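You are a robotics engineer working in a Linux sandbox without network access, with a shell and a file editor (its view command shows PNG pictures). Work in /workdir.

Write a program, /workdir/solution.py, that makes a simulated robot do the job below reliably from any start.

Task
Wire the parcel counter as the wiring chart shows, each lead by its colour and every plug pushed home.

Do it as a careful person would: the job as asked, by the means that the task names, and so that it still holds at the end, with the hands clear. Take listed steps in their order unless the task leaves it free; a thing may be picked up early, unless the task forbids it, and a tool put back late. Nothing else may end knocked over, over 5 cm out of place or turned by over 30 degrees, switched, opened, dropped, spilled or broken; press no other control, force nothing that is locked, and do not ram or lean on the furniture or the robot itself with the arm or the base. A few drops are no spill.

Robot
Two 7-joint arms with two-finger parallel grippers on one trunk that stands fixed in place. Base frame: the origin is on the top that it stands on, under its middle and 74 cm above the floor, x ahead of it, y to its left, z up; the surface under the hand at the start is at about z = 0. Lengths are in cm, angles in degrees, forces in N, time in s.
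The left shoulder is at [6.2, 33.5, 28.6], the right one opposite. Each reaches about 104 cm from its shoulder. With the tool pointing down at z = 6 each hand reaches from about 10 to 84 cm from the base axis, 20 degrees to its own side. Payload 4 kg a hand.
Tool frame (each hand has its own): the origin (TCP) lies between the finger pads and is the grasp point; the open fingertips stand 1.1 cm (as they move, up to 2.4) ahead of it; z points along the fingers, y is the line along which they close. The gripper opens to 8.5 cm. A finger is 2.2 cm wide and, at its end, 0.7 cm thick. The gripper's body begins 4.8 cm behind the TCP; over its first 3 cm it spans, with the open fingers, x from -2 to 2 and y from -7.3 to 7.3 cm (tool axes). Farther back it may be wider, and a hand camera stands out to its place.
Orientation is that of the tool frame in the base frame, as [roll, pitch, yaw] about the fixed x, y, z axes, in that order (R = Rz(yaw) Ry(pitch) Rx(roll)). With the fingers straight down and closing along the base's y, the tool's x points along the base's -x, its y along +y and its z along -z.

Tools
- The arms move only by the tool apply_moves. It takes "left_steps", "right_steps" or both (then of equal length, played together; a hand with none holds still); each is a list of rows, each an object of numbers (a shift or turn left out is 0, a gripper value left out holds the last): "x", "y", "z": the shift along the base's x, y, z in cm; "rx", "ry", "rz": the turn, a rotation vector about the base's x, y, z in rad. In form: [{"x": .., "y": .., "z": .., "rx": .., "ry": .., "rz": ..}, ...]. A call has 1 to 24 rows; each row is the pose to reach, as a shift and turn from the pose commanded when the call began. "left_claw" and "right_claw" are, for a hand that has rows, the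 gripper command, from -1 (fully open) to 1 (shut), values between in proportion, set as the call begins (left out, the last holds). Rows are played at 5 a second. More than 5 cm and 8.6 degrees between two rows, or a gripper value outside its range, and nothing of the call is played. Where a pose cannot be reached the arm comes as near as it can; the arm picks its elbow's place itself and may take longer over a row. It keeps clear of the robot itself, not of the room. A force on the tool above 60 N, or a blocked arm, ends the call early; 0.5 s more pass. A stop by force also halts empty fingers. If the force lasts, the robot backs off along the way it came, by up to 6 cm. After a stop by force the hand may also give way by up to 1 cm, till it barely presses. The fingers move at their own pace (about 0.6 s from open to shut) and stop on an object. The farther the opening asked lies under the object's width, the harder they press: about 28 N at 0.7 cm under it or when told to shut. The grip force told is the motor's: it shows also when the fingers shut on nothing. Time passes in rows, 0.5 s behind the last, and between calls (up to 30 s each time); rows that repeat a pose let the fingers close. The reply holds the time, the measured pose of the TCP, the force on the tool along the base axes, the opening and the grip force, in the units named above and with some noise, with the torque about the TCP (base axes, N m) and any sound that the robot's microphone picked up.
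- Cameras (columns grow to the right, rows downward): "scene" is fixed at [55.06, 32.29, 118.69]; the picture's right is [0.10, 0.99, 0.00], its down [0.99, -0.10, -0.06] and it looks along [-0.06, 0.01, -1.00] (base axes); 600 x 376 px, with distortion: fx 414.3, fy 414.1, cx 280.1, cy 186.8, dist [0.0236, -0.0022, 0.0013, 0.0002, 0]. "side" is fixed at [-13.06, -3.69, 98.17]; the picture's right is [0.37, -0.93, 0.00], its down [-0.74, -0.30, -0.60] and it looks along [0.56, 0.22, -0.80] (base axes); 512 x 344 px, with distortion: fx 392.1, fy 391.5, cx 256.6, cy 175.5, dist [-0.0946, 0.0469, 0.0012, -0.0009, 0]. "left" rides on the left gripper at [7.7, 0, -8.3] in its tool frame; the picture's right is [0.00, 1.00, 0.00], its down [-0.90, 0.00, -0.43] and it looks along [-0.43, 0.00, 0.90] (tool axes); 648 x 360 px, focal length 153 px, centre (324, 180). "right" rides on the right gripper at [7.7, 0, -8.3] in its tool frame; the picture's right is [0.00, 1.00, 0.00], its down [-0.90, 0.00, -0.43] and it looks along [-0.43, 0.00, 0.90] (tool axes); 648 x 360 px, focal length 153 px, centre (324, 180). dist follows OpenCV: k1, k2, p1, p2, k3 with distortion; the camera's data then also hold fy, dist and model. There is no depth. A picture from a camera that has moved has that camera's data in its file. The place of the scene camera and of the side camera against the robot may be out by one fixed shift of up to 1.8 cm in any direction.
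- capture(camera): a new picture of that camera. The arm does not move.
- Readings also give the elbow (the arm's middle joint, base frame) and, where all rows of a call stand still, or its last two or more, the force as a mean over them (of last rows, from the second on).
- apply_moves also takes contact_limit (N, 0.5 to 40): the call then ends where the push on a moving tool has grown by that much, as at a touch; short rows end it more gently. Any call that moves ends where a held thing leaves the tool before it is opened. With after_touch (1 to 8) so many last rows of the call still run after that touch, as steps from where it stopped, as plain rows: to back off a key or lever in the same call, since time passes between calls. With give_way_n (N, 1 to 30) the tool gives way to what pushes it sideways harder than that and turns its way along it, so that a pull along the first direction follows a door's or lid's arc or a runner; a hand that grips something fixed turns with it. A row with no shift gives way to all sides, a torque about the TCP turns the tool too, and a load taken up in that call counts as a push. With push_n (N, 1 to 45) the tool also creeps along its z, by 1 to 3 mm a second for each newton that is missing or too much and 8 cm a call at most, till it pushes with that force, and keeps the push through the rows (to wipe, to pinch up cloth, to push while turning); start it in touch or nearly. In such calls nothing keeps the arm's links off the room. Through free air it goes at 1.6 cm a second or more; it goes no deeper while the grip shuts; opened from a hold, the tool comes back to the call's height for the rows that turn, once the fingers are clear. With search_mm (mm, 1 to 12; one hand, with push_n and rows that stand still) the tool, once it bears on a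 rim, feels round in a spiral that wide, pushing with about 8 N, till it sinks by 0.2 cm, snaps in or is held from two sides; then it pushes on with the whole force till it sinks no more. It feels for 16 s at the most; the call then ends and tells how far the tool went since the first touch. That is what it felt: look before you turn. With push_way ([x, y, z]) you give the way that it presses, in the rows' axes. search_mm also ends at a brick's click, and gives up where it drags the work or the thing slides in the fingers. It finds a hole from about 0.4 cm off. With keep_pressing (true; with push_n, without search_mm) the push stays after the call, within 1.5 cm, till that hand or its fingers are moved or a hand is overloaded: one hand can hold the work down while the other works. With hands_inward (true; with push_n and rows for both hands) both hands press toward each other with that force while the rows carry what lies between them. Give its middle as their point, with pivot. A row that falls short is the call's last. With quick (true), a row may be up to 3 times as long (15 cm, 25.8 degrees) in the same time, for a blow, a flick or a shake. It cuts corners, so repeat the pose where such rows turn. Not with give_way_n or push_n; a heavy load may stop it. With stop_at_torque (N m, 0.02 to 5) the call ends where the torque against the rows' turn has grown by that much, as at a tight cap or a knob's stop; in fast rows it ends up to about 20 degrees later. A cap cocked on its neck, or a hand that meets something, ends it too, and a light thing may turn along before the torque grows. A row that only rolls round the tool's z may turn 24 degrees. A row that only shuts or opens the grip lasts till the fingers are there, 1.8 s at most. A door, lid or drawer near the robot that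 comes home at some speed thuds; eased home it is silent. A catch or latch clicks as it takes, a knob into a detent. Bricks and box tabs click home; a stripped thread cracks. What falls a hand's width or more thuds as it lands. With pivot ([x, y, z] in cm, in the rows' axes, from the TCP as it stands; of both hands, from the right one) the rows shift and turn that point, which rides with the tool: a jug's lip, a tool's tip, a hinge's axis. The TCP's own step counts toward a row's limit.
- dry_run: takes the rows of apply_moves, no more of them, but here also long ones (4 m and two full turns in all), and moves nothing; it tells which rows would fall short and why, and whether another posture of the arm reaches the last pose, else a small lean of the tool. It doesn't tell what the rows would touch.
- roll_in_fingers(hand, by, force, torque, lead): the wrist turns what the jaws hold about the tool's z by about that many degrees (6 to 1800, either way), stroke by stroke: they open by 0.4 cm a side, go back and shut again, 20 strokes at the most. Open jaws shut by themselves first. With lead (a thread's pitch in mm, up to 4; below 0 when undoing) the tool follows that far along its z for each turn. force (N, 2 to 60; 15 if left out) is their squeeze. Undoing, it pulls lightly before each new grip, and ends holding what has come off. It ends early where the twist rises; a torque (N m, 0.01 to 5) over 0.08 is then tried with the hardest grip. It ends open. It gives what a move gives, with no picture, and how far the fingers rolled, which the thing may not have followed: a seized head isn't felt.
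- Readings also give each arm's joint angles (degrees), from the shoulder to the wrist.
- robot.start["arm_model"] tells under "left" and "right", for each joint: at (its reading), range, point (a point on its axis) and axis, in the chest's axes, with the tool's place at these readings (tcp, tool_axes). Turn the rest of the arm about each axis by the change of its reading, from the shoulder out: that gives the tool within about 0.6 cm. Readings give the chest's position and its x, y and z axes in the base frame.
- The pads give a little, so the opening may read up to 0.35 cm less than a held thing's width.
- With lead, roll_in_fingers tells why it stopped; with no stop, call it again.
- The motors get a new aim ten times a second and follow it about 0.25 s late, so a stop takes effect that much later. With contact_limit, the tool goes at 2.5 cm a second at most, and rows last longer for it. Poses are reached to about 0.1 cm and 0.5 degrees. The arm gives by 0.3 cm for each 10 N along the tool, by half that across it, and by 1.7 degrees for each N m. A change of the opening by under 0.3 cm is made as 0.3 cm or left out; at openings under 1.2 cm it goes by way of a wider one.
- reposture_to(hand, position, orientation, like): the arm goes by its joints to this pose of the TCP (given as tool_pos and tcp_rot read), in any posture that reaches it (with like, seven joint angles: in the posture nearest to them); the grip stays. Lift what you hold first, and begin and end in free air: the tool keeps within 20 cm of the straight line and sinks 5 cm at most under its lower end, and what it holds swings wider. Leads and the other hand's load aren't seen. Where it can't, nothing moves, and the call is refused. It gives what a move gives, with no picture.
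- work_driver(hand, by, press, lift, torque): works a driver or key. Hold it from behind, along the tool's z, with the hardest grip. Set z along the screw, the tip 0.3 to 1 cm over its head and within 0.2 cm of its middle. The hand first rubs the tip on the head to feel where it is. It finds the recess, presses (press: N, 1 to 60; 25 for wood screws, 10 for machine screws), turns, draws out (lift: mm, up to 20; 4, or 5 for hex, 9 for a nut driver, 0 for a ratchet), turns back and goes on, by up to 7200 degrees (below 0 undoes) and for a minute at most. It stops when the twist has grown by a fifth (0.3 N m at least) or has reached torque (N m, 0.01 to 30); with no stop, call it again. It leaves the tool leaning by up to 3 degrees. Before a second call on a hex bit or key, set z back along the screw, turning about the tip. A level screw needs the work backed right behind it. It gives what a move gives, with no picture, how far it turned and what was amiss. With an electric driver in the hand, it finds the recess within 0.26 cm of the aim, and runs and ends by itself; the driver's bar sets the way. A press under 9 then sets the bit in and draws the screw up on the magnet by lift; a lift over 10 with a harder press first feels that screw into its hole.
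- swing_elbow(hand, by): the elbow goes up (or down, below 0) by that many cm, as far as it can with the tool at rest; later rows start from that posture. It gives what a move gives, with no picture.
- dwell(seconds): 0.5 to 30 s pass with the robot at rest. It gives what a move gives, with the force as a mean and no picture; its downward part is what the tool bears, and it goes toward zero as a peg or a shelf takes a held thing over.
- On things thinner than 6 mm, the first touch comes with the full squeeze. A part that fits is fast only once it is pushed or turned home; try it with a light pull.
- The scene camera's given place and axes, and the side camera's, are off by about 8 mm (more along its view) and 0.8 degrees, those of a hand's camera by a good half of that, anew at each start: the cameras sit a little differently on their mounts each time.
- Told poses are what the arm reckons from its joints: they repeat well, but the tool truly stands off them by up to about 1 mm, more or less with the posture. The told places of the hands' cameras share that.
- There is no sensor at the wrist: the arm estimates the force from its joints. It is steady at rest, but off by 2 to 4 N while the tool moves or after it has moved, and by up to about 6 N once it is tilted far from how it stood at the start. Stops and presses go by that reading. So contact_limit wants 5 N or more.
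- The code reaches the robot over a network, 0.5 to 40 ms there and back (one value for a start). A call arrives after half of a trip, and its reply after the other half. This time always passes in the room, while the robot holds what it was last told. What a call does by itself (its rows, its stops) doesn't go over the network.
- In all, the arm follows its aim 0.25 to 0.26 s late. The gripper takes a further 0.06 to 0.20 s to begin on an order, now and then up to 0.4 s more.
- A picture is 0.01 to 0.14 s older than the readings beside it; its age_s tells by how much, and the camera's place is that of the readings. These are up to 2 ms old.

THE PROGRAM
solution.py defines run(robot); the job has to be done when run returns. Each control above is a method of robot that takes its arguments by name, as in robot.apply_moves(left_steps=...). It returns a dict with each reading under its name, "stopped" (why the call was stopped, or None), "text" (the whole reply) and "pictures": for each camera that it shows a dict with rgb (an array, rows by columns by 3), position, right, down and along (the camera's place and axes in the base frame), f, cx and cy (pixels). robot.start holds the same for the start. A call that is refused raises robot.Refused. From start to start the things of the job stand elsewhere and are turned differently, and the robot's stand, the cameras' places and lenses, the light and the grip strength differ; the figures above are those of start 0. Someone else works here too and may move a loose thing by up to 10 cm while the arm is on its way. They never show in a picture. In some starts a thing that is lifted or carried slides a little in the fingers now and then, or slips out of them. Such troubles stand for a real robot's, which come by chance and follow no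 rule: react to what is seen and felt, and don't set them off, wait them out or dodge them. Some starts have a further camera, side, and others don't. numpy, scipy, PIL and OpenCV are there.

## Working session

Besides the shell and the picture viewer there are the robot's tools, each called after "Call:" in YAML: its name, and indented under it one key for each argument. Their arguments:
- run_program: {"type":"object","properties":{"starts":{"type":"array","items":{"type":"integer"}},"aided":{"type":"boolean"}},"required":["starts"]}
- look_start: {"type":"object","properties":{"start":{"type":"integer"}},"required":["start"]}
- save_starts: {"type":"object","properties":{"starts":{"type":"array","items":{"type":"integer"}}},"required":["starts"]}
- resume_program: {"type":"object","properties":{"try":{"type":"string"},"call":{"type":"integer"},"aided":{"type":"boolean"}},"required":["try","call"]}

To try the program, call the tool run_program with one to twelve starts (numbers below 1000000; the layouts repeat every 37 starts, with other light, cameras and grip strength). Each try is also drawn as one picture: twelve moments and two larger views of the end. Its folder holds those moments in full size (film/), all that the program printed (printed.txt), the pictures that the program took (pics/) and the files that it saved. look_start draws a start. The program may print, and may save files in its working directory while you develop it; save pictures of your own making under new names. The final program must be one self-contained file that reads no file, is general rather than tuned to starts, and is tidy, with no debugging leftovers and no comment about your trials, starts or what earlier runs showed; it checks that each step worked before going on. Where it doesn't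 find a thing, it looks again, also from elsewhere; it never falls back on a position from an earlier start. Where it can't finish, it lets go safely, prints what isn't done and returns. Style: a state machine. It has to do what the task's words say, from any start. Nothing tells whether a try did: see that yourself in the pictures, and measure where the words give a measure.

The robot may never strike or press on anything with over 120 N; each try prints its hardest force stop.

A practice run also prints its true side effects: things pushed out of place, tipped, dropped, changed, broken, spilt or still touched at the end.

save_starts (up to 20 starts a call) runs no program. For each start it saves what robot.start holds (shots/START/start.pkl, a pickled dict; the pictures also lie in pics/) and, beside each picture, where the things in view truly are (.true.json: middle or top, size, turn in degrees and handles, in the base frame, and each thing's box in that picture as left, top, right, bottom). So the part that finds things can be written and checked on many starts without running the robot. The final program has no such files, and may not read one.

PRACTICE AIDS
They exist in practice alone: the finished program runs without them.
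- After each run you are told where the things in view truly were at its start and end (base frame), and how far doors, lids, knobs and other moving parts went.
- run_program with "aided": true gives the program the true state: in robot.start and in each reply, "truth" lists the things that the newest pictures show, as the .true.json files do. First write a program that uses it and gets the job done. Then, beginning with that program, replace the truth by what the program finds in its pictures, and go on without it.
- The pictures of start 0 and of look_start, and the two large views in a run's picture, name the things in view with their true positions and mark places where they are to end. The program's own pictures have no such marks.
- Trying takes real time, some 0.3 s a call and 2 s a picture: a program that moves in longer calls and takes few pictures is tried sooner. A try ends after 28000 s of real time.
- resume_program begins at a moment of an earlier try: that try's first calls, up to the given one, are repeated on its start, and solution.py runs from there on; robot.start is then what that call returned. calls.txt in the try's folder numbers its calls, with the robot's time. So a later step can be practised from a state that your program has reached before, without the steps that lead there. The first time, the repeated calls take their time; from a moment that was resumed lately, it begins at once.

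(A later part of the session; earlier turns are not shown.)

```bash
cd /workdir && cat mk.sh && wc -l src/*.py && cat src/1_base.py src/2_vision.py
```

```text
#!/bin/sh
# usage: mk.sh [final]
cd /workdir; cat src/1_base.py src/2_vision.py src/3_arm.py src/4_job.py > core.py
if [ "$1" = final ]; then cp core.py solution.py; else cat core.py src/9_dev.py > solution.py; fi
python3 -c "import ast;ast.parse(open('/workdir/solution.py').read())"
  148 src/1_base.py
  405 src/2_vision.py
  277 src/3_arm.py
  432 src/4_job.py
   41 src/9_dev.py
 1303 total
"""Wire the parcel counter as its chart shows.

Lengths are in cm and angles in degrees. Unless said otherwise, poses are in the counter's frame:
its origin is on the desk under the middle of the terminal's front, x points into the devices,
y runs along the row toward the scale and z is up. A plug's frame has its origin in the middle of
the body's front face, with x along the nose.
"""
from collections import Counter, namedtuple
from itertools import product

import cv2
import numpy as np
from scipy.ndimage import map_coordinates
from scipy.optimize import least_squares
from scipy.spatial.transform import Rotation

# ---------------------------------------------------------------- the shapes of the things

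Kind = namedtuple("Kind", "width height nose hole round")
DATA = Kind(1.8, 1.2, 0.9, (1.25, 0.5), False)
POWER = Kind(1.3, 1.3, 1.0, (0.58, 0.58), True)
LAN = Kind(1.6, 1.4, 1.3, (1.22, 0.85), False)
BODY_LENGTH = 2.8
BOOT_LENGTH = 0.8
CABLE_LENGTH = 38.0

# The sockets in the order in which the chart draws them; the terminal's have a light rim.
Socket = namedtuple("Socket", "name y kind rimmed")
SOCKETS = (
    Socket("scale DATA", 31.0, DATA, False),
    Socket("printer POWER", 22.3, POWER, False),
    Socket("printer DATA", 16.7, DATA, False),
    Socket("terminal SCALE", 7.8, DATA, True),
    Socket("terminal POWER", 2.6, POWER, True),
    Socket("terminal PRINTER", -2.6, DATA, True),
    Socket("terminal LAN", -7.8, LAN, True),
    Socket("router LAN", -17.3, LAN, False),
    Socket("router WAN", -23.7, LAN, False),
    Socket("modem LAN", -34.0, LAN, False),
)
SOCKET_HEIGHT = 3.0

# Level patches (shade, height, x from, x to, y from, y to): the devices' tops, then bare desk.
DEVICES = (("white", 6, 0, 5, 29, 42), ("grey", 10, 0, 5, 14, 25), ("black", 6, 1, 13, -10, 10),
           ("white", 6, 1, 10, -27, -14), ("grey", 6, 1, 9, -39, -31))
BARE_DESK = (("wood", 0, -16, -2, 0, 42), ("wood", 0, -16, -2, -42, 0), ("wood", 0, 0, 12, -52, -44),
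             ("wood", 0, 0, 12, 48, 56), ("wood", 0, 17, 23, -40, -14))

# Chromaticities (see chroma) in a picture that is balanced so that the desk has the colour WOOD.
WOOD = np.array([130.0, 96.0, 52.0])
LEAD_TINTS = {"yellow": (0.113, 0.367), "red": (0.42, 0.26), "green": (-0.31, 0.09),
              "blue": (-0.136, -0.286), "orange": (0.31, 0.375)}
TINTS = {**LEAD_TINTS, "wood": (0.117, 0.21), "plain": (0.04, 0.04)}

FULL_GAP = 8.5
FINGERTIP = 2.41      # how far the tips of the nearly shut fingers stand ahead of the TCP
PAD_HALF = 1.1        # half a finger's width
GRIP_AT = -1.6        # where along a plug the pads' middle goes, so that they stay off the device
PUSH_FORCE = 30.0
CARRY_HEIGHT = 5.5    # of a plug's axis: clear of the plugs that are already in
STAND_OFF = 1.3       # between nose and socket, where the camera sees both


class Trouble(Exception):
    """A step did not go as it should."""


# ---------------------------------------------------------------- geometry

class Pose:
    """A place p with axes R."""

    def __init__(self, p=(0, 0, 0), R=np.eye(3)):
        self.p, self.R = np.array(p, float), np.array(R, float)

    def __mul__(self, other):
        return Pose(self.apply(other.p), self.R @ other.R)

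    def apply(self, points):
        return np.asarray(points, float) @ self.R.T + self.p

    def inverse(self):
        return Pose(-self.R.T @ self.p, self.R.T)

    def moved(self, x=0.0, y=0.0, z=0.0):
        return Pose(self.p + (x, y, z), self.R)

    def raised_to(self, z):
        return self.moved(z=max(z - self.p[2], 0.0))

    def way_to(self, other):
        """The shift and the rotation vector (rad) that lead to the other pose."""
        return other.p - self.p, Rotation.from_matrix(other.R @ self.R.T).as_rotvec()

    @property
    def heading(self):
        """Where a plug's nose points, or a tool's camera looks, seen from above."""
        return np.degrees(np.arctan2(-self.R[0, 1], self.R[1, 1]))


def turned(axes, angles):
    return Rotation.from_euler(axes, angles, degrees=True).as_matrix()


def level(x, y, z, heading=0.0):
    return Pose((x, y, z), turned("z", heading))


def tool_at(x, y, z, heading=0.0, tilt=0.0, roll=0.0):
    """The tool pointing down, its fingers tilted toward the heading and rolled about it."""
    return Pose((x, y, z), turned("ZXY", (heading, roll, 180 - tilt)))


def small_pose(numbers):
    """The pose of a shift and a rotation vector."""
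    return Pose(numbers[:3], Rotation.from_rotvec(numbers[3:6]).as_matrix())


def steps_along(poses, stride=4.0, turn=8.0):
    """Evenly spaced poses from the first pose (left out) through all the others."""
    steps = []
    for a, b in zip(poses, poses[1:]):
        shift, rotation = a.way_to(b)
        count = int(max(np.linalg.norm(shift) / stride, np.degrees(np.linalg.norm(rotation)) / turn)) + 1
        steps += [Pose(a.p + shift * part, Rotation.from_rotvec(rotation * part).as_matrix() @ a.R)
                  for part in np.arange(1, count + 1) / count]
    return steps


def lattice(xs, ys, zs):
    """The points of a grid; an axis given as a single number is dropped."""
    axes = [np.asarray(values, float) for values in (xs, ys, zs)]
    points = np.stack(np.meshgrid(*axes, indexing="ij"), -1)
    return points.reshape([len(axis) for axis in axes if axis.ndim] + [3])


def ramp(value, zero, one):
    return np.clip((value - zero) / (one - zero), 0, 1)


def seat_of(socket):
    """The pose of a plug that is home in this socket."""
    return level(0, socket.y, SOCKET_HEIGHT)


CAMERA_MOUNT = Pose((7.7, 0, -8.3), turned("zy", (90, -25.48)))


# ---------------------------------------------------------------- pictures

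def chroma(rgb):
    """Red against green and yellow against blue, as shares of the brightness."""
    r, g, b = np.moveaxis(np.asarray(rgb, np.float32) + 4, -1, 0)
    return np.stack([r - g, (r + g) / 2 - b], -1) / (r + g + b)[..., None]


def told_camera(picture):
    axes = np.column_stack([picture["right"], picture["down"], picture["along"]])
    return Pose(picture["position"], Rotation.from_matrix(axes).as_matrix())


def values_at(image, pixels):
    return map_coordinates(image, [pixels[..., 1], pixels[..., 0]], order=1)


class View:
    """A picture with its camera's pose and, for a hand's camera, the tool's pose and opening."""

    def __init__(self, picture, camera, tool=None, gap=FULL_GAP):
        self.rgb = np.asarray(picture["rgb"], np.float32)
        self.camera, self.tool, self.gap = camera, tool, gap
        self.focal = np.array([picture["f"], picture.get("fy", picture["f"])])
        self.centre = np.array([picture["cx"], picture["cy"]]) - 0.5
        self.distortion = picture.get("dist")
        self.shares = {}

    def project(self, points):
        local = (np.asarray(points, float) - self.camera.p) @ self.camera.R
        flat = local[..., :2] / np.maximum(local[..., 2:], 1e-3)
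        if self.distortion is not None:
            r2 = np.minimum((flat ** 2).sum(-1, keepdims=True), 1.5)
            flat = flat * (1 + self.distortion[0] * r2 + self.distortion[1] * r2 ** 2)
        return flat * self.focal + self.centre

    def sight_lines(self, points):
        """Unit directions to the points, in the camera's axes."""
        local = (points - self.camera.p) @ self.camera.R
        return local / np.linalg.norm(local, axis=-1, keepdims=True)

    def rectify(self, image, grid):
        """What the image shows at a two-dimensional grid of points."""
        pixels = np.clip(self.project(grid), -9, 9999).astype(np.float32)
        return cv2.remap(np.asarray(image, np.float32), pixels, None, cv2.INTER_LINEAR)

    def unhidden(self, margin=0.3):
        """1 where the picture shows the room and 0 where it shows the gripper."""
        mask = np.ones(self.rgb.shape[:2], np.float32)
        if self.tool is None:
            return mask
        half, tip = self.gap / 2, FINGERTIP - 1.3 * (self.gap / FULL_GAP) ** 2
        parts = [lattice((-2.2, 2.2 + margin), (-7.5, 7.5), (-4.6 + margin, -7.5))]
        for side in (1, -1):
            xs = (-PAD_HALF - margin, PAD_HALF + margin)
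            inner = side * (half - margin)
            parts.append(lattice(xs, (inner, side * (half + 1.0 + margin)), (tip + margin, tip - 4)))
            parts.append(lattice(np.multiply(xs, 1.4), (inner, side * (half + 3.5)), (tip - 3.8, -7)))
        for corners in parts:
            pixels = self.project(self.tool.apply(corners.reshape(-1, 3)))
            cv2.fillConvexPoly(mask, cv2.convexHull(pixels.round().astype(np.int32)), 0)
        return mask

    def share(self, colour):
        """For each pixel, how much of this colour it has rather than any other, from 0 to 1."""
        if not self.shares:
            some = self.rgb[::3, ::3].reshape(-1, 3)
            red, yellow = chroma(some).T
            desk = some[(yellow > 0.1) & (red > 0) & (red < 0.25)]
            gain = WOOD / np.maximum(np.median(desk, 0), 1) if len(desk) > 200 else np.ones(3)
            tints = chroma(cv2.GaussianBlur(self.rgb, (0, 0), 0.6) * gain)
            for name, tint in TINTS.items():
                ways = [(other, np.subtract(tint, other)) for other in TINTS.values() if other != tint]
                parts = [(tints - other) @ (way / (way @ way)) for other, way in ways]
                self.shares[name] = np.clip(np.min(parts, 0), 0, 1).astype(np.float32)
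        return self.shares[colour]

    def any_lead(self):
        return np.max([self.share(colour) for colour in LEAD_TINTS], 0)


# ---------------------------------------------------------------- finding the counter

def shade_maps(rgb):
    """How well each pixel passes for wood, or for a white, grey or black casing."""
    r, g, b = np.moveaxis(cv2.GaussianBlur(rgb, (0, 0), 1) + 2, -1, 0)
    warmth, redness, light = np.log(r / b), np.log(r / g), np.log(r + g + b)
    wood = ramp(warmth, 0.25, 0.5) * ramp(redness, 0, 0.12) * ramp(redness, 0.7, 0.5)
    light -= np.median(light[wood > 0.5] if (wood > 0.5).any() else light)
    plain = ramp(warmth, 0.35, 0.15)
    return {"wood": wood, "white": plain * ramp(light, 0.1, 0.5), "black": plain * ramp(light, -0.2, -0.6),
            "grey": plain * ramp(light, -0.7, -0.4) * ramp(light, 0.6, 0.3)}


def find_counter(views):
    """The counter's rough pose in the views' frame, by its pattern of shades; None if unclear."""
    span = np.arange(-150, 151)
    shades = [shade_maps(view.rgb) for view in views]
    masks = [view.unhidden() for view in views]
    plans = {}
    for shade, height in {patch[:2] for patch in DEVICES + BARE_DESK}:
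        grid = lattice(span, span, height)
        votes = sum(view.rectify(maps[shade] * mask, grid) for view, maps, mask in zip(views, shades, masks))
        voters = sum(view.rectify(mask, grid) for view, mask in zip(views, masks))
        plans[shade, height] = (votes + 0.05) / (voters + 0.3)
    weights = np.array([1.0] * len(DEVICES) + [0.5] * len(BARE_DESK))
    found = []
    for heading in range(-180, 180, 2):
        grid = level(0, 0, 0, heading).apply(lattice(span, span, 0))
        cells = (grid[..., 1::-1] - span[0]).astype(np.float32)
        rotated = {key: cv2.remap(plan, cells, None, cv2.INTER_LINEAR) for key, plan in plans.items()}
        score = 0
        for (shade, height, x0, x1, y0, y1), weight in zip(DEVICES + BARE_DESK, weights / weights.sum()):
            mean = cv2.blur(rotated[shade, height], (y1 - y0 + 1, x1 - x0 + 1), anchor=(0, 0))
            score = score + weight * np.log(np.roll(mean, (-x0, -y0), (0, 1)) + 0.05)
        found.append((np.exp(score.max()), heading, grid.reshape(-1, 3)[score.argmax()]))
    best, heading, place = max(found, key=lambda entry: entry[0])
    rival = max(score for score, other, _ in found if abs((other - heading + 180) % 360 - 180) > 25)
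    return level(*place, heading) if best > max(0.5, 1.15 * rival) else None


def matched_sight_lines(views, y):
    """Spots of the desk and the devices' tops found in two views: [(i, j, lines in i, lines in j)]."""
    cell, patch, matches = 0.1, (21, 21), []
    for height, near, far in ((0.3, -30, 0), (5.7, -2, 14)):
        grid = lattice(np.arange(near, far, cell), np.arange(y - 32, y + 32, cell), height)
        images, masks = [], []
        for view in views:
            seen = (view.rectify(view.unhidden(1.2), grid) > 0.99).astype(np.float32)
            light = view.rectify(np.log(view.rgb.mean(2) + 8), grid)
            around = cv2.GaussianBlur(light * seen, (0, 0), 5) / (cv2.GaussianBlur(seen, (0, 0), 5) + 1e-3)
            detail = (cv2.GaussianBlur(light, (0, 0), 1) - around) * seen
            images.append(np.clip(128 + 150 * detail, 0, 255).astype(np.uint8))
            masks.append(cv2.erode(seen.astype(np.uint8), np.ones((25, 25)), borderValue=0))
        for i in range(1, len(views)):
            spots = cv2.goodFeaturesToTrack(images[i], 120, 0.03, 10, mask=masks[i], blockSize=11)
            for j in range(0 if spots is None else i):
                twins, tracked, _ = cv2.calcOpticalFlowPyrLK(images[i], images[j], spots, None,
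                                                             winSize=patch, maxLevel=2)
                usable = (tracked[:, 0] > 0) & (values_at(masks[j], twins[:, 0]) > 0)
                pairs = [(a, b) for a, b in zip(spots[usable, 0].tolist(), twins[usable, 0].tolist())
                         if cv2.matchTemplate(cv2.getRectSubPix(images[i], patch, a),
                                              cv2.getRectSubPix(images[j], patch, b),
                                              cv2.TM_CCOEFF_NORMED)[0, 0] > 0.9]
                if pairs:
                    points = grid[0, 0] + cell * np.array(pairs) @ [[0, 1, 0], [1, 0, 0]]
                    matches.append((i, j, views[i].sight_lines(points[:, 0]), views[j].sight_lines(points[:, 1])))
    return matches


def mount_error(views, y):
    """The shift and turn of a hand's camera that makes its views agree; None if they tell too little."""
    matches = matched_sight_lines(views, y)
    if not matches:
        return None

    def misses(numbers):
        cameras = [view.camera * small_pose(numbers) for view in views]
        parts = []
        for i, j, lines_i, lines_j in matches:
            a, b = lines_i @ cameras[i].R.T, lines_j @ cameras[j].R.T
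            base = cameras[j].p - cameras[i].p
            across_a, across_b = np.cross(base, a), np.cross(base, b)
            parts.append((across_a * b).sum(1) / np.sqrt((across_a ** 2 + across_b ** 2).sum(1) + 1e-6))
        return views[0].focal[0] * np.concatenate(parts)

    numbers = np.zeros(6)
    for tolerance in (3, 1, 0.3):
        numbers = least_squares(misses, numbers, loss="cauchy", f_scale=tolerance,
                                x_scale=[1, 1, 1, 0.03, 0.03, 0.03]).x
    agreeing = np.abs(misses(numbers)) < 0.7
    sound = agreeing.sum() > 120 and agreeing.mean() > 0.6 and np.linalg.norm(numbers[:3]) < 2.5
    return small_pose(numbers) if sound else None


class SocketMatch:
    """How much the devices' front looks like one socket, in one view, around its expected place."""
    CELL = 0.05

    def __init__(self, view, socket, reach):
        self.view, self.socket = view, socket
        width, height = socket.kind.hole
        half_y, half_z = round((width / 2 + 0.35) / self.CELL), round((height / 2 + 0.3) / self.CELL)
        y, z = np.mgrid[-half_y:half_y + 1, -half_z:half_z + 1] * self.CELL
        outside = (np.hypot(y, z) - width / 2 if socket.kind.round
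                   else np.maximum(abs(y) - width / 2, abs(z) - height / 2))
        pattern = -1 / (1 + np.exp(outside / 0.04))
        if socket.rimmed:
            pattern = 0.45 * pattern + np.exp(-0.5 * ((outside - 0.06) / 0.075) ** 2)
        self.cells = round(reach / self.CELL)
        grid = seat_of(socket).p + self.CELL * lattice(0, np.arange(-self.cells - half_y, self.cells + half_y + 1),
                                                       np.arange(-self.cells - half_z, self.cells + half_z + 1))
        front = view.rectify(np.sqrt(view.rgb.mean(2)), grid)
        seen = view.rectify(view.unhidden(), grid)[half_y:-half_y, half_z:-half_z]
        self.scores = cv2.matchTemplate(front, pattern.astype(np.float32), cv2.TM_CCOEFF_NORMED) * seen

    def at(self, points):
        """The score of the socket being at each of these points."""
        eye = self.view.camera.p
        on_front = eye + (points - eye) * (eye[0] / (eye[0] - points[..., :1]))
        cells = (on_front - seat_of(self.socket).p) / self.CELL + self.cells
        return values_at(self.scores, cells[..., :0:-1])

    def best_near(self, point, reach):
        """The best matching point that lies beside, over or under this one, and its score."""
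        span = np.arange(-reach, reach, 0.02)
        points = point + lattice(0, span, span).reshape(-1, 3)
        scores = self.at(points)
        close = np.linalg.norm(points - points[scores.argmax()], axis=1) < 0.25
        weights = close * np.maximum(scores - 0.85 * scores.max(), 1e-9)
        return weights @ points / weights.sum(), scores.max()


def counter_error(views):
    """The counter's true pose in the frame of its rough one, from its sockets; None if too few show."""
    matches = [SocketMatch(view, socket, 6) for view in views for socket in SOCKETS
               if abs(view.camera.p[1] - socket.y) < 14]
    middle = np.array([0, np.mean([match.socket.y for match in matches]), 0])
    shifts = lattice(np.arange(-3.5, 3.5, 0.07), np.arange(-3.5, 3.5, 0.07), 0).reshape(-1, 3)

    def placed(numbers):
        return level(*(middle + numbers[:3]), numbers[3]) * Pose(-middle)

    def best_at(heading):
        frame = placed(np.array([0, 0, 0, heading]))
        total = sum(match.at(frame.apply(seat_of(match.socket).p) + shifts) for match in matches)
        return total.max(), np.append(shifts[total.argmax()], heading)

    numbers = max(map(best_at, np.arange(-6, 6, 0.2)), key=lambda entry: entry[0])[1]
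    sightings = []
    for match in matches:
        point, score = match.best_near(placed(numbers).apply(seat_of(match.socket).p), 0.35)
        if score > 0.55:
            sightings.append((match.view, match.socket, match.view.project(point)))
    if len({socket for _, socket, _ in sightings}) < 5:
        return None

    def misses(guess):
        frame = placed(guess)
        return np.append([view.project(frame.apply(seat_of(socket).p)) - pixel
                          for view, socket, pixel in sightings], 3 * guess[2])

    fit = least_squares(misses, numbers, loss="soft_l1", f_scale=0.4)
    return placed(fit.x * (1, 1, 0, 1)) if np.median(np.abs(fit.fun)) < 0.7 else None


def chart_colours(view):
    """The lead colour of each socket, read off the chart's row of plugs; None if it can't be read."""
    colours = list(LEAD_TINTS)
    grid = lattice(30, np.arange(40, -40, -0.1), np.arange(5, 50, 0.2))
    shares = np.array([view.rectify(view.share(colour), grid).T for colour in colours])
    readings = Counter()
    for line in np.moveaxis(shares, 1, 0):
        edges = np.flatnonzero(np.diff(line.max(0) > 0.45, prepend=False, append=False))
        marks = tuple(colours[(line[:, a:b] ** 2).sum(1).argmax()]
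                      for a, b in zip(edges[::2], edges[1::2]) if b - a > 3)
        leads = Counter((colour, socket.kind) for colour, socket in zip(marks, SOCKETS))
        if len(marks) == len(SOCKETS) and len(set(marks)) == len(leads) and set(leads.values()) == {2}:
            readings[marks] += 1
    if not readings or max(readings.values()) < 3:
        return None
    return dict(zip(SOCKETS, max(readings, key=readings.get)))


# ---------------------------------------------------------------- finding plugs

Plug = namedtuple("Plug", "colour kind pose fit")

# How far a plug may be from its guessed pose: along its own axes (cm) and about them (rad).
ON_DESK = (1, 1, 0.003, 0.003, 0.003, 0.5)
IN_HAND = (0.5, 0.1, 0.5, 0.003, 0.1, 0.003)
IN_SOCKET = (0.5, 0.2, 0.01, 0.003, 0.01, 0.05)


def body_corners(kind):
    """Points whose convex hull is a plug's body."""
    if kind.round:
        around = np.linspace(0, 2 * np.pi, 24, endpoint=False)
        rings = ((0, 0.41), (-0.15, 0.5), (0.2 - BODY_LENGTH, 0.5), (-BODY_LENGTH, 0.39))
        return np.array([(x, kind.width * r * np.cos(a), kind.width * r * np.sin(a))
                         for x, r in rings for a in around])
    half = np.array([BODY_LENGTH, kind.width, kind.height]) / 2
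    return np.array([(half - bevel) * signs for signs in product((1, -1), repeat=3)
                     for bevel in 0.07 * (1 - np.eye(3))]) - (half[0], 0, 0)


def outline(view, kind, pose):
    """Points on a plug body's outline (in its frame), off its boot, with their normals in the picture."""
    corners = body_corners(kind)
    pixels = view.project(pose.apply(corners))
    hull = cv2.convexHull(pixels.astype(np.float32), returnPoints=False)[:, 0]
    points, normals = [], []
    for a, b in zip(hull, np.roll(hull, -1)):
        side = pixels[b] - pixels[a]
        count = min(round(np.linalg.norm(side)), 60)
        for part in (np.arange(count) + 0.5) / max(count, 1):
            points.append(corners[a] + part * (corners[b] - corners[a]))
            normals.append((side[1], -side[0]) / np.linalg.norm(side))
    points, normals = np.reshape(points, (-1, 3)), np.reshape(normals, (-1, 2))
    boot = pose.apply(lattice(-BODY_LENGTH - np.linspace(0, 1.4, 12), 0, 0))
    scale = view.focal[0] / max((boot[0] - view.camera.p) @ view.camera.R[:, 2], 1)
    to_boot = np.linalg.norm(view.project(pose.apply(points))[:, None] - view.project(boot), axis=2).min(1)
    keep = to_boot > 0.36 * scale + 1.5
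    return points[keep], normals[keep]


def colour_edges(view, colour, pixels, normals, reach, exact):
    """Where the colour ends along each normal, and whether it ends within reach at all."""
    along = np.arange(-reach, reach + 0.01, 0.25)
    lines = pixels[:, None] + along[:, None] * normals[:, None]
    cover = values_at(view.share(colour), lines)
    if exact:
        ends_here = (cover[:, :4].mean(1) > 0.5) & (cover[:, -4:].mean(1) < 0.5)
        hues = np.stack([values_at(view.rgb[..., channel], lines) for channel in range(3)], -1)
        hues -= hues.mean(-1, keepdims=True)
        hues -= hues[:, -4:].mean(1, keepdims=True)
        inside = hues[:, :4].mean(1, keepdims=True)
        cover = ends_here[:, None] * (hues * inside).sum(-1) / ((inside ** 2).sum(-1) + 1e-6)
    falls = (cover[:, :-1] >= 0.5) & (cover[:, 1:] < 0.5)
    index = np.where(falls, np.abs(along[:-1]), np.inf).argmin(1)
    before, after = (cover[np.arange(len(index)), index + step] for step in (0, 1))
    offsets = along[index] + 0.25 * (before - 0.5) / np.maximum(before - after, 1e-6)
    shaded_rim = 0.2
    return pixels + (offsets[:, None] + shaded_rim) * normals, falls.any(1)


def fit_plug(view, colour, kind, guess, freedom):
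    """The plug near the guessed pose whose outline fits the picture; its fit is the share that does."""
    middle = Pose((-BODY_LENGTH / 2, 0, 0))
    numbers, fit = np.zeros(6), 0.0

    def posed(values):
        return guess * middle * small_pose(values) * middle.inverse()

    for reach, exact in ((7, False), (4, False), (2.5, True), (2.5, True)):
        points, normals = outline(view, kind, posed(numbers))
        edges, found = colour_edges(view, colour, view.project(posed(numbers).apply(points)), normals, reach, exact)
        if found.sum() < 8:
            return Plug(colour, kind, guess, 0.0)

        def misses(values):
            miss = ((view.project(posed(values).apply(points)) - edges) * normals).sum(1)[found] * 6 / reach
            return np.append(np.sign(miss) * np.sqrt(np.log1p(miss ** 2)), values / freedom)

        result = least_squares(misses, numbers, x_scale=np.minimum(freedom, 0.2), ftol=1e-4)
        numbers, fit = result.x, (np.abs(result.fun[:-6]) < 1.2).sum() / len(found)
    return Plug(colour, kind, posed(numbers), fit)


def plug_lying_at(view, colour, kind, place):
    """The plug that lies on the desk about this place, whichever way it points."""
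    share = view.share(colour)
    middle = np.array([BODY_LENGTH / 2, 0, 0])
    core = 0.8 * (body_corners(kind)[::4 if kind.round else 3] + middle)
    places = lattice(*(value + np.arange(-0.9, 1, 0.3) for value in place[:2]), kind.height / 2).reshape(-1, 3)
    headings = np.arange(0, 180, 7.5)
    soft = cv2.GaussianBlur(share, (0, 0), 1.2)
    filled = np.array([values_at(soft, view.project(places[:, None] + level(0, 0, 0, heading).apply(core))).mean(1)
                       for heading in headings])
    turn, spot = np.unravel_index(filled.argmax(), filled.shape)
    plug = fit_plug(view, colour, kind, level(*places[spot], headings[turn]) * Pose(-middle), ON_DESK)
    beyond = lattice(np.linspace(0.3, 1.3, 8), (-0.12, 0.12), 0)
    metal = view.share("plain") - share
    ends = (plug.pose, plug.pose * level(-BODY_LENGTH, 0, 0, 180))
    nose_end = max(ends, key=lambda end: values_at(metal, view.project(end.apply(beyond))).mean())
    return fit_plug(view, colour, kind, nose_end, ON_DESK)


def loose_plugs(view, colour, kind, filled_sockets):
    """The plugs of this colour that lie on the desk, the best fitting first."""
    cell = 0.15
    share = view.share(colour) * view.unhidden()
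    for socket in filled_sockets:
        box = seat_of(socket).apply(lattice((2, -3.4), (-1.1, 1.1), (-0.9, 0.9)).reshape(-1, 3))
        cv2.fillConvexPoly(share, cv2.convexHull(np.clip(view.project(box), -999, 1999).astype(np.int32)), 0)
    x, y, height = view.camera.p
    grid = lattice(np.arange(x - 20, 0, cell), y + np.arange(-1.3, 1.3, cell / height) * height, kind.height / 2)
    solid = cv2.GaussianBlur((view.rectify(share, grid) > 0.5).astype(np.float32), (0, 0), 0.55 / cell)
    plugs = []
    for _ in range(6):
        if solid.max() < 0.6:
            break
        place = grid.reshape(-1, 3)[solid.argmax()]
        solid[np.linalg.norm(grid - place, axis=2) < 1.7] = 0
        plug = plug_lying_at(view, colour, kind, place)
        if plug.fit > 0.5 and all(np.linalg.norm(centre_of(plug) - centre_of(other)) > 1.2 for other in plugs):
            plugs.append(plug)
    return sorted(plugs, key=lambda plug: -plug.fit)


def centre_of(plug):
    return plug.pose.apply((-BODY_LENGTH / 2, 0, 0))


def cable_height_beside(views, plug, along):
    """The height of the highest cable where the fingers would come down beside a plug; 0 if none."""
    heights = np.arange(0.2, 3.5, 0.3)
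    sides = plug.kind.width / 2 + np.arange(0.35, 1.3, 0.1)
    flat = level(*plug.pose.p[:2], 0, plug.pose.heading)
    cells = flat.apply(lattice(along + np.arange(-1.2, 1.21, 0.1), np.append(sides, -sides), heights))
    taken = np.all([values_at(view.any_lead(), view.project(cells)) > 0.42 for view in views], 0)
    counts = taken.sum((0, 1))
    return heights[counts >= 0.6 * counts.max()].mean() if counts.max() > 5 else 0.0
```

```bash
cd /workdir && cat src/3_arm.py
```

```text
# ---------------------------------------------------------------- the arms

Plan = namedtuple("Plan", "ease option approach postures")
EASY = 0.6            # a plan with this much room to every limit is taken without looking further
WRIST = (0, 0, -31)   # the middle of the wrist, in the tool's frame
TRUNK = np.linspace((0, 0, 5), (-18, 0, 80), 12)    # the post between the arms, in the base frame

# Corners of the nearly shut gripper and of its camera, in the tool's frame.
HAND = np.vstack([lattice((-x, x), (-y, y), z).reshape(-1, 3) for x, y, z in (
    (1.1, 2.1, 2.4), (1.1, 2.7, 0), (1.4, 3.2, -2), (2, 4.6, -4), (2, 6, -6), (2.6, 6.5, -8), (3.8, 4, -10))]
    + [lattice((6, 10), (-2.3, 2.3), (-7.5, -10)).reshape(-1, 3)])


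def hand_is_clear(pose):
    """Whether the hand keeps off the devices at this pose."""
    x, y, z = pose.apply(HAND).T
    return not any(np.any((y > y0 - 2) & (y < y1 + 2) & ((x > -0.15) & (z < top + 0.8) | (x > 4) & (z < 19)))
                   for _, top, _, _, y0, y1 in DEVICES)


def route(start, goal):
    """Waypoints from one pose to another that pass over the leads and keep off the devices."""
    shift, rotation = start.way_to(goal)
    near = np.linalg.norm(shift[:2]) < 4 and np.linalg.norm(rotation) < 0.6
    for height in (0, 9, 15, 23)[0 if near else 1:]:
        way = [start.raised_to(height), goal.raised_to(height), goal]
        if all(map(hand_is_clear, steps_along(way[:2], 2))):
            break
    return [pose for pose, before in zip(way[:2], (start, goal)) if pose.p[2] > before.p[2] + 0.3] + [goal]


class Arm:
    """One arm with its gripper and camera: what it reads, where it can go, and moving it there."""

    def __init__(self, cell, side):
        self.cell, self.side = cell, side
        self.model = {key: np.array(value, float) for key, value in cell.robot.start["arm_model"][side].items()}
        self.mount = CAMERA_MOUNT
        self.calibrated = False

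    # readings

    def read(self, name):
        return np.array(self.cell.readings[f"{self.side}_{name}"], float)

    @property
    def pose(self):
        return self.cell.counter.inverse() * Pose(self.read("tool_pos"), turned("xyz", self.read("tcp_rot")))

    @property
    def gap(self):
        return float(self.read("finger_gap"))

    @property
    def posture(self):
        return self.read("joint angles")[None]

    @property
    def shoulder(self):
        return self.forward(self.posture)[0][0, 1]

    @property
    def other(self):
        return next(arm for arm in self.cell.arms if arm is not self)

    def look(self):
        picture = self.cell.robot.capture(camera=self.side)["pictures"][self.side]
        tool = Pose(self.pose.p, self.cell.counter.R.T @ told_camera(picture).R @ CAMERA_MOUNT.R.T)
        return View(picture, tool * self.mount, tool, self.gap)

    # kinematics, for many postures at once

    def forward(self, postures):
        """Points on the joints' axes with the TCP as the last, the joints' axes and the tool's axes."""
        start = self.cell.robot.start
        chest = self.cell.counter.inverse() * Pose(start["chest position"], np.transpose(start["chest axes"]))
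        axes_now, origin = np.tile(chest.R, (len(postures), 1, 1)), chest.p
        points, axes = [], []
        turns = np.radians(postures - self.model["at"]).T
        for point, axis, turn in zip(self.model["point"], self.model["axis"], turns):
            points.append(axes_now @ point + origin)
            axes.append(axes_now @ axis)
            axes_now = axes_now @ Rotation.from_rotvec(np.outer(turn, axis)).as_matrix()
            origin = points[-1] - axes_now @ point
        points.append(axes_now @ self.model["tcp"] + origin)
        return np.stack(points, 1), np.stack(axes, 1), axes_now @ self.model["tool_axes"].T

    def solve(self, postures, pose, rounds):
        """The postures that the least joint motion leads to at this pose, and whether they reach it."""
        for _ in range(rounds):
            points, axes, tool_axes = self.forward(postures)
            effect = np.concatenate([np.cross(axes, points[:, -1:] - points[:, :-1]) / 30, axes], 2)
            turn = Rotation.from_matrix(pose.R @ tool_axes.transpose(0, 2, 1)).as_rotvec()
            miss = np.hstack([(pose.p - points[:, -1]) / 30, turn])
            normal = effect.transpose(0, 2, 1) @ effect + 1e-4 * np.eye(6)
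            change = np.degrees(effect @ np.linalg.solve(normal, miss[..., None]))[..., 0]
            postures = postures + change / np.maximum(np.abs(change).max(1, keepdims=True) / 25, 1)
        return postures, np.linalg.norm(miss, axis=1) < 0.01

    def limbs(self, postures):
        """Points along the upper arm, the forearm and the hand."""
        joints = self.forward(postures)[0][:, [1, 3, 5, 7]]
        return np.concatenate([joints[:, :-1] + part * np.diff(joints, axis=1) for part in (0.25, 0.5, 0.75, 1)], 1)

    def ease(self, postures, obstacles):
        """How much room each posture has to its nearest limit: 0 is none, 1 is ample."""
        low, high = self.model["range"].T
        limbs = self.limbs(postures)
        x, y, z = np.moveaxis(limbs, 2, 0)
        side_wall = max(abs(self.shoulder[1]) + 3, 52)
        rooms = [(np.minimum(postures - low, high - postures) / (20, 15, 20, 6, 20, 10, 20)).min(1),
                 (postures[:, 3] - 8) / 20,                         # a nearly straight elbow
                 0.5 + np.abs(postures[:, 5]) / 30,                 # a nearly straight wrist
                 (z[:, -3] - 22) / 15,                              # a low elbow
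                 (side_wall - np.abs(y).max(1)) / 4,
                 (side_wall - 4 - np.abs(y[:, -1])) / 4,            # the hand is wider than the arm
                 (np.where(z > 46, 29, 18) - x).min(1) / 4,         # the chart and the wall behind it
                 (np.linalg.norm(limbs[:, :, None] - obstacles, axis=3).min((1, 2)) - 8) / 4]
        return np.minimum(np.min(rooms, 0), 1)

    def obstacles(self):
        """Points on the trunk and the other arm."""
        return np.vstack([self.cell.counter.inverse().apply(TRUNK), self.other.limbs(self.other.posture)[0]])

    def follow(self, postures, poses):
        """The postures after going through these poses, and the least ease on the way."""
        obstacles = self.obstacles()
        first = self.ease(postures, obstacles)
        least = np.ones(len(postures))
        for count, pose in enumerate(steps_along(poses, 5, 10)):
            postures, reached = self.solve(postures, pose, 3)
            ease = np.where(reached, self.ease(postures, obstacles), -9)
            getting_out = (ease > first) & (count < 3)
            least = np.where(getting_out, least, np.minimum(least, ease))
            if least.max() <= 0:
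                break
        return postures, np.minimum(least, ease)

    # planning

    def within_reach(self, poses):
        shoulder = self.shoulder
        return all(24 < np.linalg.norm(pose.apply(WRIST) - shoulder) < 73.2 for pose in poses)

    def free_air_near(self, pose):
        """A high, upright pose near this one, at which the arm can change its posture."""
        shoulder = self.shoulder[:2]
        out = np.array([min(pose.p[0], -6), pose.p[1]]) - shoulder
        out *= np.clip(np.linalg.norm(out), 30, 55) / np.linalg.norm(out)
        return tool_at(*(shoulder + out), 28, pose.heading)

    def plan_straight(self, option, poses):
        way = route(self.pose, poses[0])
        return Plan(self.follow(self.posture, [self.pose] + way + poses[1:])[1][0], option, way, ())

    def plan_with_new_posture(self, option, poses):
        here, there = self.free_air_near(self.pose), self.free_air_near(poses[0])
        start = self.follow(self.posture, [self.pose] + route(self.pose, here))[0]
        start = np.clip(self.solve(start, here, 10)[0], *self.model["range"].T)
        seeds = np.random.default_rng(0).uniform(*self.model["range"].T, (400, 7))
        postures, reached = self.solve(seeds, there, 30)
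        obstacles = self.obstacles()
        postures = (postures + 180) % 360 - 180
        postures = postures[reached & (self.ease(postures, obstacles) > 0.3)]
        way = route(there, poses[0])
        if not len(postures):
            return Plan(-1, option, way, ())
        eases = self.follow(postures, [there] + way + poses[1:])[1]
        for part in np.linspace(0.1, 1, 19):
            passing = start + part * (postures - start)
            height = self.forward(passing)[0][:, -1, 2]
            eases = np.min([eases, 2 * self.ease(passing, obstacles), (height - 20) / 3], 0)
        elbow_height = self.forward(postures)[0][:, 3, 2]
        best = np.argmax(eases + elbow_height / 100 - np.abs(postures - start).sum(1) / 3000)
        return Plan(eases[best], option, way, (here, postures[best]))

    def plan(self, options):
        """A plan for the first of these lists of poses that the arm follows easily, or the easiest."""
        usable = [(index, poses) for index, poses in enumerate(options) if self.within_reach(poses)]
        plans = []
        for planner, count in ((self.plan_straight, 16), (self.plan_with_new_posture, 5)):
            for index, poses in usable[:count]:
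                plans.append(planner(index, poses))
                if plans[-1].ease >= EASY:
                    return plans[-1]
        best = max(plans, key=lambda plan: plan.ease - 0.15 * bool(plan.postures), default=None)
        return best if best and best.ease > 0.05 else None

    # moving

    def begin(self, plan, gap=None):
        """Go to the first pose of the planned option."""
        if plan.postures:
            here, goal = plan.postures
            self.move(*route(self.pose, here))
            start = self.posture[0]
            for posture in np.linspace(start, goal, int(np.abs(goal - start).max() / 60) + 2)[1:]:
                points, _, tool_axes = self.forward(posture[None])
                pose = self.cell.counter * Pose(points[0, -1], tool_axes[0])
                self.cell.call("reposture_to", hand=self.side, position=pose.p.tolist(), like=posture.tolist(),
                               orientation=Rotation.from_matrix(pose.R).as_euler("xyz", degrees=True).tolist())
                self.cell.expect_no_stop()
        self.move(*plan.approach, gap=gap, rest=1)

    def visit(self, poses, gap=None):
        """Go to the first of these poses that the arm can take; tells whether there was one."""
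        plan = self.plan([[pose] for pose in poses])
        if plan:
            self.begin(plan, gap)
        return bool(plan)

    def play(self, steps, gap=None, **options):
        """One call with these poses as its rows."""
        here, to_base = self.pose, self.cell.counter.R
        rows = [dict(zip(("x", "y", "z", "rx", "ry", "rz"), (np.array(here.way_to(step)) @ to_base.T).ravel().tolist()))
                for step in steps]
        if gap is not None:
            options[f"{self.side}_claw"] = float(np.clip(1 - 2 * gap / FULL_GAP, -1, 1))
        return self.cell.call("apply_moves", **{f"{self.side}_steps": rows}, **options)

    def move(self, *poses, gap=None, stride=4.0, rest=0, **options):
        """Go through these poses in free air."""
        steps = steps_along((self.pose,) + poses, stride) + [poses[-1]] * rest
        for first in range(0, len(steps), 20):
            self.play(steps[first:first + 20], gap, **options)
            self.cell.expect_no_stop()
        shift, rotation = self.pose.way_to(poses[-1])
        if np.linalg.norm(shift) > 1 or np.linalg.norm(rotation) > 0.1:
            raise Trouble(f"the {self.side} arm fell short of its goal")

    def settle(self, pose):
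        """Take out what the last move left between the tool and this pose."""
        for _ in range(2):
            shift, rotation = self.pose.way_to(pose)
            if np.linalg.norm(shift) > 0.04 or np.linalg.norm(rotation) > 0.005:
                self.move(pose, rest=1)

    def set_gap(self, gap):
        self.play([self.pose] * 4, gap)

    def park(self):
        """Take the hand up and out to its own side, if it is over the work."""
        x, y, _ = self.pose.p
        if x > 22 or abs(y) > 55:
            return
        shoulder = self.shoulder
        outward = np.sign(shoulder[1] - self.other.shoulder[1])
        wrist_turn = self.pose.heading - np.degrees(np.arctan2(y - shoulder[1], x - shoulder[0]))
        self.visit([tool_at(*level(*shoulder, outward * swing).apply((29, 0, 0))[:2], 42, outward * swing + wrist_turn)
                    for swing in (45, 30, 15, 0, -15, -30)])


class Cell:
    """The robot, its latest readings and where the counter stands in its base frame."""

    def __init__(self, robot):
        self.robot = robot
        self.readings = robot.start
        self.counter = Pose()
        self.arms = [Arm(self, "left"), Arm(self, "right")]

    def call(self, name, **arguments):
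        try:
            self.readings = getattr(self.robot, name)(**arguments)
        except self.robot.Refused as refusal:
            raise Trouble(f"{name} was refused: {refusal}") from refusal
        return self.readings

    def expect_no_stop(self):
        if self.readings["stopped"]:
            raise Trouble(self.readings["stopped"])

    def heard_snap(self):
        return any(line.startswith("heard") and ("snap" in line or "click" in line)
                   for line in self.readings["text"].splitlines())
```

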